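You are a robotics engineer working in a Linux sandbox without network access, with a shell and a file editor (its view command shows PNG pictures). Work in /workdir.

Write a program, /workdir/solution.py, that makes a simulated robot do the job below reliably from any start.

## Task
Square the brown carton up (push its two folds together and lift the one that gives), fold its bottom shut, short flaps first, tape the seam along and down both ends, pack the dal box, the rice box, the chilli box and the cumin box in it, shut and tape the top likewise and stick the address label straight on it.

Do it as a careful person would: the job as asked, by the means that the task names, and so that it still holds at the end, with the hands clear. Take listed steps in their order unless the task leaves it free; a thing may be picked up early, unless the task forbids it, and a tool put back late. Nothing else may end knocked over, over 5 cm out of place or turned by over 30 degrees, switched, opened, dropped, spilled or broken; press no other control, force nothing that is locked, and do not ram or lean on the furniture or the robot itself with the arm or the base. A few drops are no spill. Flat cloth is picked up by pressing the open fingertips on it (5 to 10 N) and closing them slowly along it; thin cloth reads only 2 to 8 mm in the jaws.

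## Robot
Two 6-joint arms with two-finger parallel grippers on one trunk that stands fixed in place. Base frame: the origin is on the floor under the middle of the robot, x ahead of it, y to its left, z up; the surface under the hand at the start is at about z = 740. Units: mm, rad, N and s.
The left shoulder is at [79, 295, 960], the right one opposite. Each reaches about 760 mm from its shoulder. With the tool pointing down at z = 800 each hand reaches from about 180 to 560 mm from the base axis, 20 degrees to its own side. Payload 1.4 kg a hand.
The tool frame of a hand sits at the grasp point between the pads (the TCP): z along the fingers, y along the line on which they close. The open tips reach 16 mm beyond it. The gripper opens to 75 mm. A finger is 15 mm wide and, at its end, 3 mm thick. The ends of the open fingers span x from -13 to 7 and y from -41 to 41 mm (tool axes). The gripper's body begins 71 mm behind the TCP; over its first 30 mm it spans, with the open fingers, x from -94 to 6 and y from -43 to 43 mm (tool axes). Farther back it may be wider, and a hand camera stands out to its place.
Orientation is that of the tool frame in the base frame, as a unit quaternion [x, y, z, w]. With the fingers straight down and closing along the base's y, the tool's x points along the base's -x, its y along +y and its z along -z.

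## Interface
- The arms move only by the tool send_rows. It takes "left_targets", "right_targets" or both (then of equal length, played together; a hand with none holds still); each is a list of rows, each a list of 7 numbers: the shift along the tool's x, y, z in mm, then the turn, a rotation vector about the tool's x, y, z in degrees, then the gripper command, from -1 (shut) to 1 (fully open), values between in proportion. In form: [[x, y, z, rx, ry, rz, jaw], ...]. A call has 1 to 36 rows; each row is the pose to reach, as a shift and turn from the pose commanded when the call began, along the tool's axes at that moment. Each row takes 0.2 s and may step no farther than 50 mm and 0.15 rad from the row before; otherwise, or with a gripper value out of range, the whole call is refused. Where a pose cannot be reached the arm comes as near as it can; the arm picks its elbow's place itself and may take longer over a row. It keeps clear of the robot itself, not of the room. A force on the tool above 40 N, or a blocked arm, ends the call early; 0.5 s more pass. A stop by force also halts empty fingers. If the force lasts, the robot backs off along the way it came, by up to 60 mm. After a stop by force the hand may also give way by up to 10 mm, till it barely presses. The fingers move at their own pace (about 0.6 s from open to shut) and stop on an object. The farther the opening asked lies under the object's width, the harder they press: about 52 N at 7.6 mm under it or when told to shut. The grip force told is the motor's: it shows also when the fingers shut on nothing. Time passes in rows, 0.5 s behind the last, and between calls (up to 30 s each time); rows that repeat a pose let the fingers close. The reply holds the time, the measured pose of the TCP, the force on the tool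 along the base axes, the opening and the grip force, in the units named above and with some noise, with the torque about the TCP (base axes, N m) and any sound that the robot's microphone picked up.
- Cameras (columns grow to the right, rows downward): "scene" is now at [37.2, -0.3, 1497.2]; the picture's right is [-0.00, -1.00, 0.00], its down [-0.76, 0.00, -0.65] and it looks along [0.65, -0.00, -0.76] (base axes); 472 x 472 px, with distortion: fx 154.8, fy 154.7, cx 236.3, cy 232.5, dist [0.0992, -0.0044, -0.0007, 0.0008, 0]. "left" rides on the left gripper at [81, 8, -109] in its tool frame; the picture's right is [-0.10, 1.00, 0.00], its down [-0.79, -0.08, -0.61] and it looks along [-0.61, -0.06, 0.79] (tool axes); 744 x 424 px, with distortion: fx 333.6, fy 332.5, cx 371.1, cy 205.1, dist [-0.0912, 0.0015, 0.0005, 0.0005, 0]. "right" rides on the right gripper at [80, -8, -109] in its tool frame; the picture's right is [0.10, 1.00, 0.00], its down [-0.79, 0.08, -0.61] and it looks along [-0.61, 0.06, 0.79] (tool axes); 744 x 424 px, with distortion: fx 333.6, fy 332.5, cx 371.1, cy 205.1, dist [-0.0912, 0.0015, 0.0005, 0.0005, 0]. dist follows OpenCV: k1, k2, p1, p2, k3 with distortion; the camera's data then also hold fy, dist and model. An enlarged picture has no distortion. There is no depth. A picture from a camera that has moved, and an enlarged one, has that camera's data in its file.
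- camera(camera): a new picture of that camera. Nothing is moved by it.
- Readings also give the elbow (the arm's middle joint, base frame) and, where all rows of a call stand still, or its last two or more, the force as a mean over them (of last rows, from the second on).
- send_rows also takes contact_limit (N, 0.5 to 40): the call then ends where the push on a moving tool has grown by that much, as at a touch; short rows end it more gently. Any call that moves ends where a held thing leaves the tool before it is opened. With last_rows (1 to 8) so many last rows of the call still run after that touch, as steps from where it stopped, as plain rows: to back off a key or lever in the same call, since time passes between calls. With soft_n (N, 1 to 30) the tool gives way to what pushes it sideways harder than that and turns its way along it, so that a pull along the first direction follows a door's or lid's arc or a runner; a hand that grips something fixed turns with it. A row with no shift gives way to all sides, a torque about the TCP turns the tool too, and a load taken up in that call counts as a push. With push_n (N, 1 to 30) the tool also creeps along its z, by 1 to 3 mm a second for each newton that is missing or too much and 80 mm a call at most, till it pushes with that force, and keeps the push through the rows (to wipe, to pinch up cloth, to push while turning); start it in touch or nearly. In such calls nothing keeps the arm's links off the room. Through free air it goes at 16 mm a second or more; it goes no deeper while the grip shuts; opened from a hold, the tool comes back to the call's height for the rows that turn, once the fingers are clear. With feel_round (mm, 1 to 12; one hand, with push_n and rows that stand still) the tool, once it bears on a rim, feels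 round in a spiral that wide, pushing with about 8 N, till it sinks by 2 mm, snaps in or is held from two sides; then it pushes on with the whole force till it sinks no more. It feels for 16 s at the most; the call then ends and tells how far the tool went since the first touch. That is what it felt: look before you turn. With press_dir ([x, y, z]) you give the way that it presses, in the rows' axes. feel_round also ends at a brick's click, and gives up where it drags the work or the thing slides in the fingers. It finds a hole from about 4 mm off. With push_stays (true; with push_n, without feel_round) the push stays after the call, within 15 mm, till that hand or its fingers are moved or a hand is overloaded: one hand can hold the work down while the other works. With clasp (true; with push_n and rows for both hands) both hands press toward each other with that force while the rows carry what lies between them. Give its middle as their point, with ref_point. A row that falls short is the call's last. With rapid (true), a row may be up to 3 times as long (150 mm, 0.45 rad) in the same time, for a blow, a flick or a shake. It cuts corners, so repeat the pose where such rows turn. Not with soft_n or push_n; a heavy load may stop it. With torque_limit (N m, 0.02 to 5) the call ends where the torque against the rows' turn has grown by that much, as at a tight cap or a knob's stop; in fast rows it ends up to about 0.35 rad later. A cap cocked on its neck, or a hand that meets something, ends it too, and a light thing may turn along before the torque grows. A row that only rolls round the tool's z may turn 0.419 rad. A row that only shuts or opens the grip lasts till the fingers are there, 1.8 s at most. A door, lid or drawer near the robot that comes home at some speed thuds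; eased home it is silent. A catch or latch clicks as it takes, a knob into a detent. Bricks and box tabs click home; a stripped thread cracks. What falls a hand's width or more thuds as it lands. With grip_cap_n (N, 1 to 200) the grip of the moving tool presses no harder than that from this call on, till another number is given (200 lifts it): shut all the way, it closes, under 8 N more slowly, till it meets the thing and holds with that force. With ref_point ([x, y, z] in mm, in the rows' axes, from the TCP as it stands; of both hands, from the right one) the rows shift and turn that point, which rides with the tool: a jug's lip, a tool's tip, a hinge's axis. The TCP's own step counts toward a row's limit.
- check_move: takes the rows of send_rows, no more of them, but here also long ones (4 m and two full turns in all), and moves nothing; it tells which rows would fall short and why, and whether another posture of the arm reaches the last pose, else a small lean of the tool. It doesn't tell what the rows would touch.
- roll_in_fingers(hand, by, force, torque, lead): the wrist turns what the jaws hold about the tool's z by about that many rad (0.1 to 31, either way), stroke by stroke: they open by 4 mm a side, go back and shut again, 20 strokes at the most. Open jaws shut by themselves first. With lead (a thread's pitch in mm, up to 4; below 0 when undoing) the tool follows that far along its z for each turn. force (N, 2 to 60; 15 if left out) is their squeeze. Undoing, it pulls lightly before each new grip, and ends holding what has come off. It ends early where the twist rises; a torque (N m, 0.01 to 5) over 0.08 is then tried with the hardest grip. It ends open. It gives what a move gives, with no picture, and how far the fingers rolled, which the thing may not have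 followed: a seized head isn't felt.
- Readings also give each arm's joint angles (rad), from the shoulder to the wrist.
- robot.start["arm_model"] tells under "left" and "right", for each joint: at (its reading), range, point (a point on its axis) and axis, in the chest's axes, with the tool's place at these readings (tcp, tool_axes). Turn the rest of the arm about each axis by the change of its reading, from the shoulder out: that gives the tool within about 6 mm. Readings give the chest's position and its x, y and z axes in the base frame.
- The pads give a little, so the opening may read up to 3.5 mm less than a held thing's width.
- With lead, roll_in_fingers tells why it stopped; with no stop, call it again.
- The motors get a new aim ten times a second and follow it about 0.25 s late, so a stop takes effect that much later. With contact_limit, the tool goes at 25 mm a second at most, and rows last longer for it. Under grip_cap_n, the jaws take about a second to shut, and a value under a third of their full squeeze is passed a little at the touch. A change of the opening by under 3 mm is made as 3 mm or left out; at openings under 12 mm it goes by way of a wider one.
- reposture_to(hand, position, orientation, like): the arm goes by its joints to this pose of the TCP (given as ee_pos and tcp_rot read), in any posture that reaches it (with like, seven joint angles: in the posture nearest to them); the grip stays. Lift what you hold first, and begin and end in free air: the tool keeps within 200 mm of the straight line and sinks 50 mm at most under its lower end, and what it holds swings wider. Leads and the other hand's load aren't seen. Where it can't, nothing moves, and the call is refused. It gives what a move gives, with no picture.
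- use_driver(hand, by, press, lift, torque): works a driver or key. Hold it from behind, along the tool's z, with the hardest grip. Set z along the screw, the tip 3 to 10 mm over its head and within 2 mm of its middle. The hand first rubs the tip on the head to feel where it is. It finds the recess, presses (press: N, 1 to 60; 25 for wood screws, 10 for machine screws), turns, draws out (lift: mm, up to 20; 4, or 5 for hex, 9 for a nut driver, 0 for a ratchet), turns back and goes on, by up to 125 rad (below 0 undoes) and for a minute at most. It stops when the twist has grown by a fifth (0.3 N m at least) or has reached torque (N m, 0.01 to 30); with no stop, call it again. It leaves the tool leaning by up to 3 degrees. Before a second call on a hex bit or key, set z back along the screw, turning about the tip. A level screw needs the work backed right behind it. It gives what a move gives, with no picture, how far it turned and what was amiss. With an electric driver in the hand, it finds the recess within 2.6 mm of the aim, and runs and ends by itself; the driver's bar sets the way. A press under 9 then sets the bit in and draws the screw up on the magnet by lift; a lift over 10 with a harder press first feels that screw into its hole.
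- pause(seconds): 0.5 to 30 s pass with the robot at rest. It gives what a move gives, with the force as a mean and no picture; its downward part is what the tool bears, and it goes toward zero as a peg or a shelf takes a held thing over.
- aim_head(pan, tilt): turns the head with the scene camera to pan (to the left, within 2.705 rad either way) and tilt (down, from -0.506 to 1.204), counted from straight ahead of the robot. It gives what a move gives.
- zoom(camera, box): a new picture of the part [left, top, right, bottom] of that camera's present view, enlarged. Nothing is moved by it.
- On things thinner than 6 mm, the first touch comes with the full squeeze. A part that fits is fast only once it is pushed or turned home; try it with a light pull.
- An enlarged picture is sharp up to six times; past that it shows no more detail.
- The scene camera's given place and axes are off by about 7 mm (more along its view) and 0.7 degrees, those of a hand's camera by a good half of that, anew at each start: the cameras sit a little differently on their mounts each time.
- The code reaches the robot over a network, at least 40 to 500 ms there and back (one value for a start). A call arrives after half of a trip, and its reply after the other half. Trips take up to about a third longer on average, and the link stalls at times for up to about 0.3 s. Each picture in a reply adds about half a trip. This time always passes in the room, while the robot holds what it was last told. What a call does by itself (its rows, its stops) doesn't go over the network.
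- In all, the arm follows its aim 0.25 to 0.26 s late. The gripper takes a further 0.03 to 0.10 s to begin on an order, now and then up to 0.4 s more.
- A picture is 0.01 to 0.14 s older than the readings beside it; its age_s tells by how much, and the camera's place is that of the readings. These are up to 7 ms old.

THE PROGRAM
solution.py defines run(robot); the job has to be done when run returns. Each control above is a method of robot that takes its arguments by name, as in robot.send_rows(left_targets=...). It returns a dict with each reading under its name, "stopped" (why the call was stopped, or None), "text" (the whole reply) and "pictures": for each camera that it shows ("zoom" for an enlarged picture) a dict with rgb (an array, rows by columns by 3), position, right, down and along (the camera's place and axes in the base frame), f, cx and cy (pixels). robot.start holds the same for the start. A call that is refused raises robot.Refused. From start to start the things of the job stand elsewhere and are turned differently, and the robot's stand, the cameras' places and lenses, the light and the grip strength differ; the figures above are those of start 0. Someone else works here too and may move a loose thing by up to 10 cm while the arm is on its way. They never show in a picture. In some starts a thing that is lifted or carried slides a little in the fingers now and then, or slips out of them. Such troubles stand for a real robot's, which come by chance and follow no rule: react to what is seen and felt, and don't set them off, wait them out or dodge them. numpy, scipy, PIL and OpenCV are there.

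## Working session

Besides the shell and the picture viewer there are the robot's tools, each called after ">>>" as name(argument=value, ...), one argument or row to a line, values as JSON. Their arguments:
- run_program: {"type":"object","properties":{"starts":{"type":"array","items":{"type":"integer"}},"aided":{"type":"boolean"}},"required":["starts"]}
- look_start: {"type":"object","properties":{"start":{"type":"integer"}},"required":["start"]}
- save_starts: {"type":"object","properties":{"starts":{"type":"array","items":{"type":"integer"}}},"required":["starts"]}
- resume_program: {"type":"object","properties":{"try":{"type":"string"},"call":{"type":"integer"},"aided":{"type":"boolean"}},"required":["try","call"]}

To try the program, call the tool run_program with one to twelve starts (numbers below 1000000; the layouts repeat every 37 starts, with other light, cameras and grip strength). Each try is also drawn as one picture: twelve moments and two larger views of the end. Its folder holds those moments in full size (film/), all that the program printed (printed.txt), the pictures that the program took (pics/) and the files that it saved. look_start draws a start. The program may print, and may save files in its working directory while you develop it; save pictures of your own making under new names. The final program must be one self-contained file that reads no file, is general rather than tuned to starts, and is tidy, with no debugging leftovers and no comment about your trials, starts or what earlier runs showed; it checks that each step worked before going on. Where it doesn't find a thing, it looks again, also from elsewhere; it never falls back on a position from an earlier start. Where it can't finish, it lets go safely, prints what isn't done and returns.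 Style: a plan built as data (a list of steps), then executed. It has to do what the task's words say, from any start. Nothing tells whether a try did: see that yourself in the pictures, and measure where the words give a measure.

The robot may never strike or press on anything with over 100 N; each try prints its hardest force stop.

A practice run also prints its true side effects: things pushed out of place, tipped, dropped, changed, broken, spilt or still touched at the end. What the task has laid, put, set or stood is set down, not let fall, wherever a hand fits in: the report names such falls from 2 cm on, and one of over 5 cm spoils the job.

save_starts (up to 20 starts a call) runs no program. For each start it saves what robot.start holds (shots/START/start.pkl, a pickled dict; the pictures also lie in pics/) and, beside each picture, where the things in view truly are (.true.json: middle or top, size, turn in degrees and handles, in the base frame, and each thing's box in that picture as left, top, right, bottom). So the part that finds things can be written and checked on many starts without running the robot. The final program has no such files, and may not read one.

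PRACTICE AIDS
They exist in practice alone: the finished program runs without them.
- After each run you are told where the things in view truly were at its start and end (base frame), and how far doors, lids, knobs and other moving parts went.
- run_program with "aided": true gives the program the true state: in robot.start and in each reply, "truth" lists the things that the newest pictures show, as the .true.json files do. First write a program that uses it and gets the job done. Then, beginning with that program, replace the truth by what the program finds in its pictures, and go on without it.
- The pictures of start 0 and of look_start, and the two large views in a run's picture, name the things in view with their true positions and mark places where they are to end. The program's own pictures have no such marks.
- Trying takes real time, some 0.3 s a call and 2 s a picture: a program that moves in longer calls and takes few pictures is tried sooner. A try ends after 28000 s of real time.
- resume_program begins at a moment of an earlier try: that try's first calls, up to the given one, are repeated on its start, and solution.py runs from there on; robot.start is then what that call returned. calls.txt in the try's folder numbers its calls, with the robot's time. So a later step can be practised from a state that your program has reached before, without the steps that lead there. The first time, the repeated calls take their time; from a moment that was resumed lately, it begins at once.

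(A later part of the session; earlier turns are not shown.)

View /workdir/v/b.png

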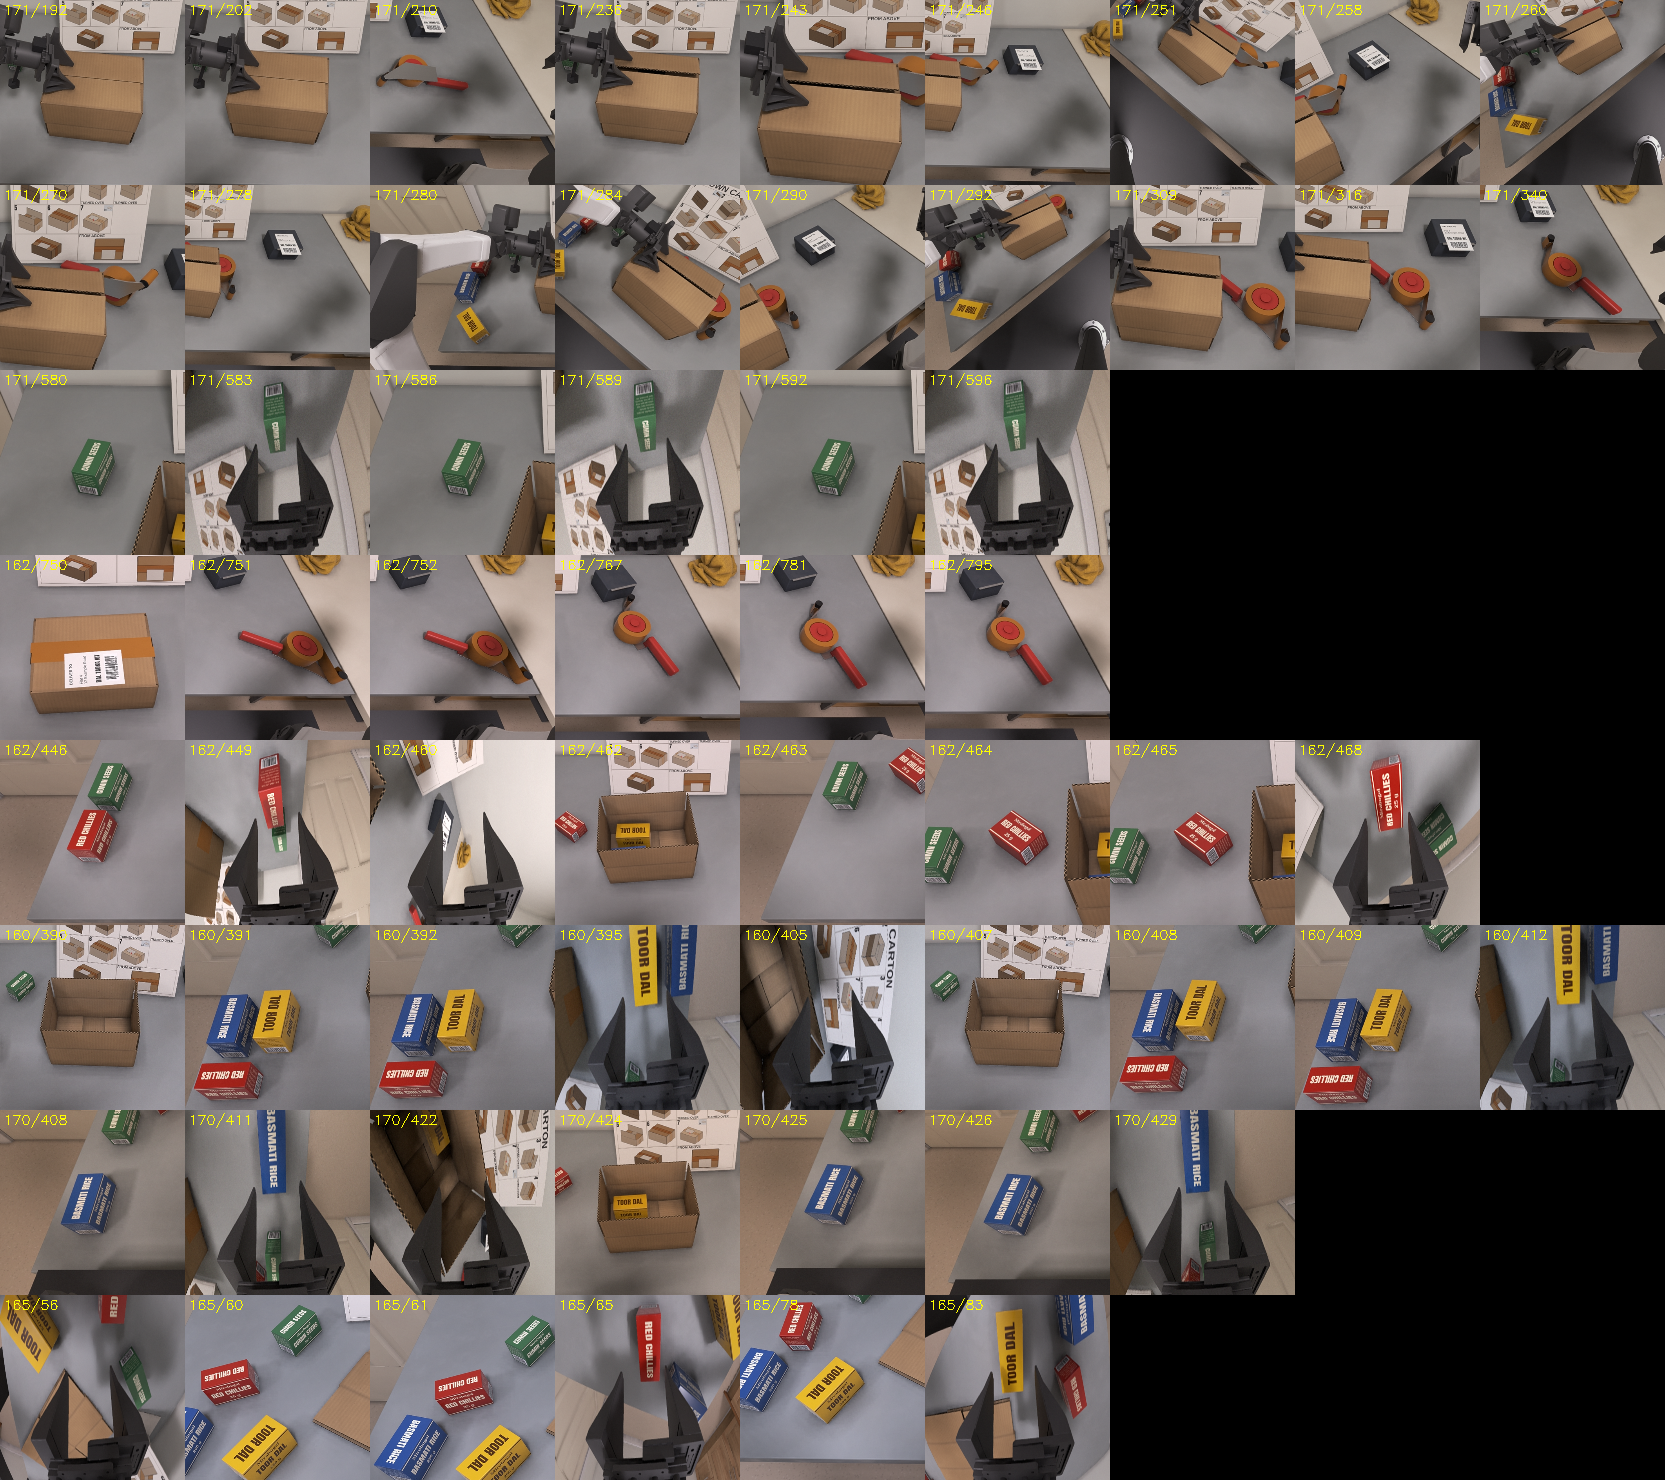

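```bash
cd /workdir && cmp solution.py runs/136_start172/solution.py && echo identical; grep -n -i -E "truth|pickle|debug|trial|earlier run|start [0-9]|open\(|\bgrep\(|\brecord\(|imwrite|imread" solution.py; grep -n "^import\|^from" solution.py; grep -n "print(" solution.py
```

```text
identical
2:import re
3:from collections import namedtuple
4:from contextlib import suppress
5:from itertools import groupby, product
7:import cv2
8:import numpy as np
9:from scipy import ndimage
10:from scipy.optimize import least_squares
11:from scipy.spatial.transform import Rotation
1973:            print('Trouble:', trouble)
1982:            print('Not done:', '; '.join(left[0] for left in PLAN[k:]))
1984:    print('The carton is packed, taped and labelled.')
```

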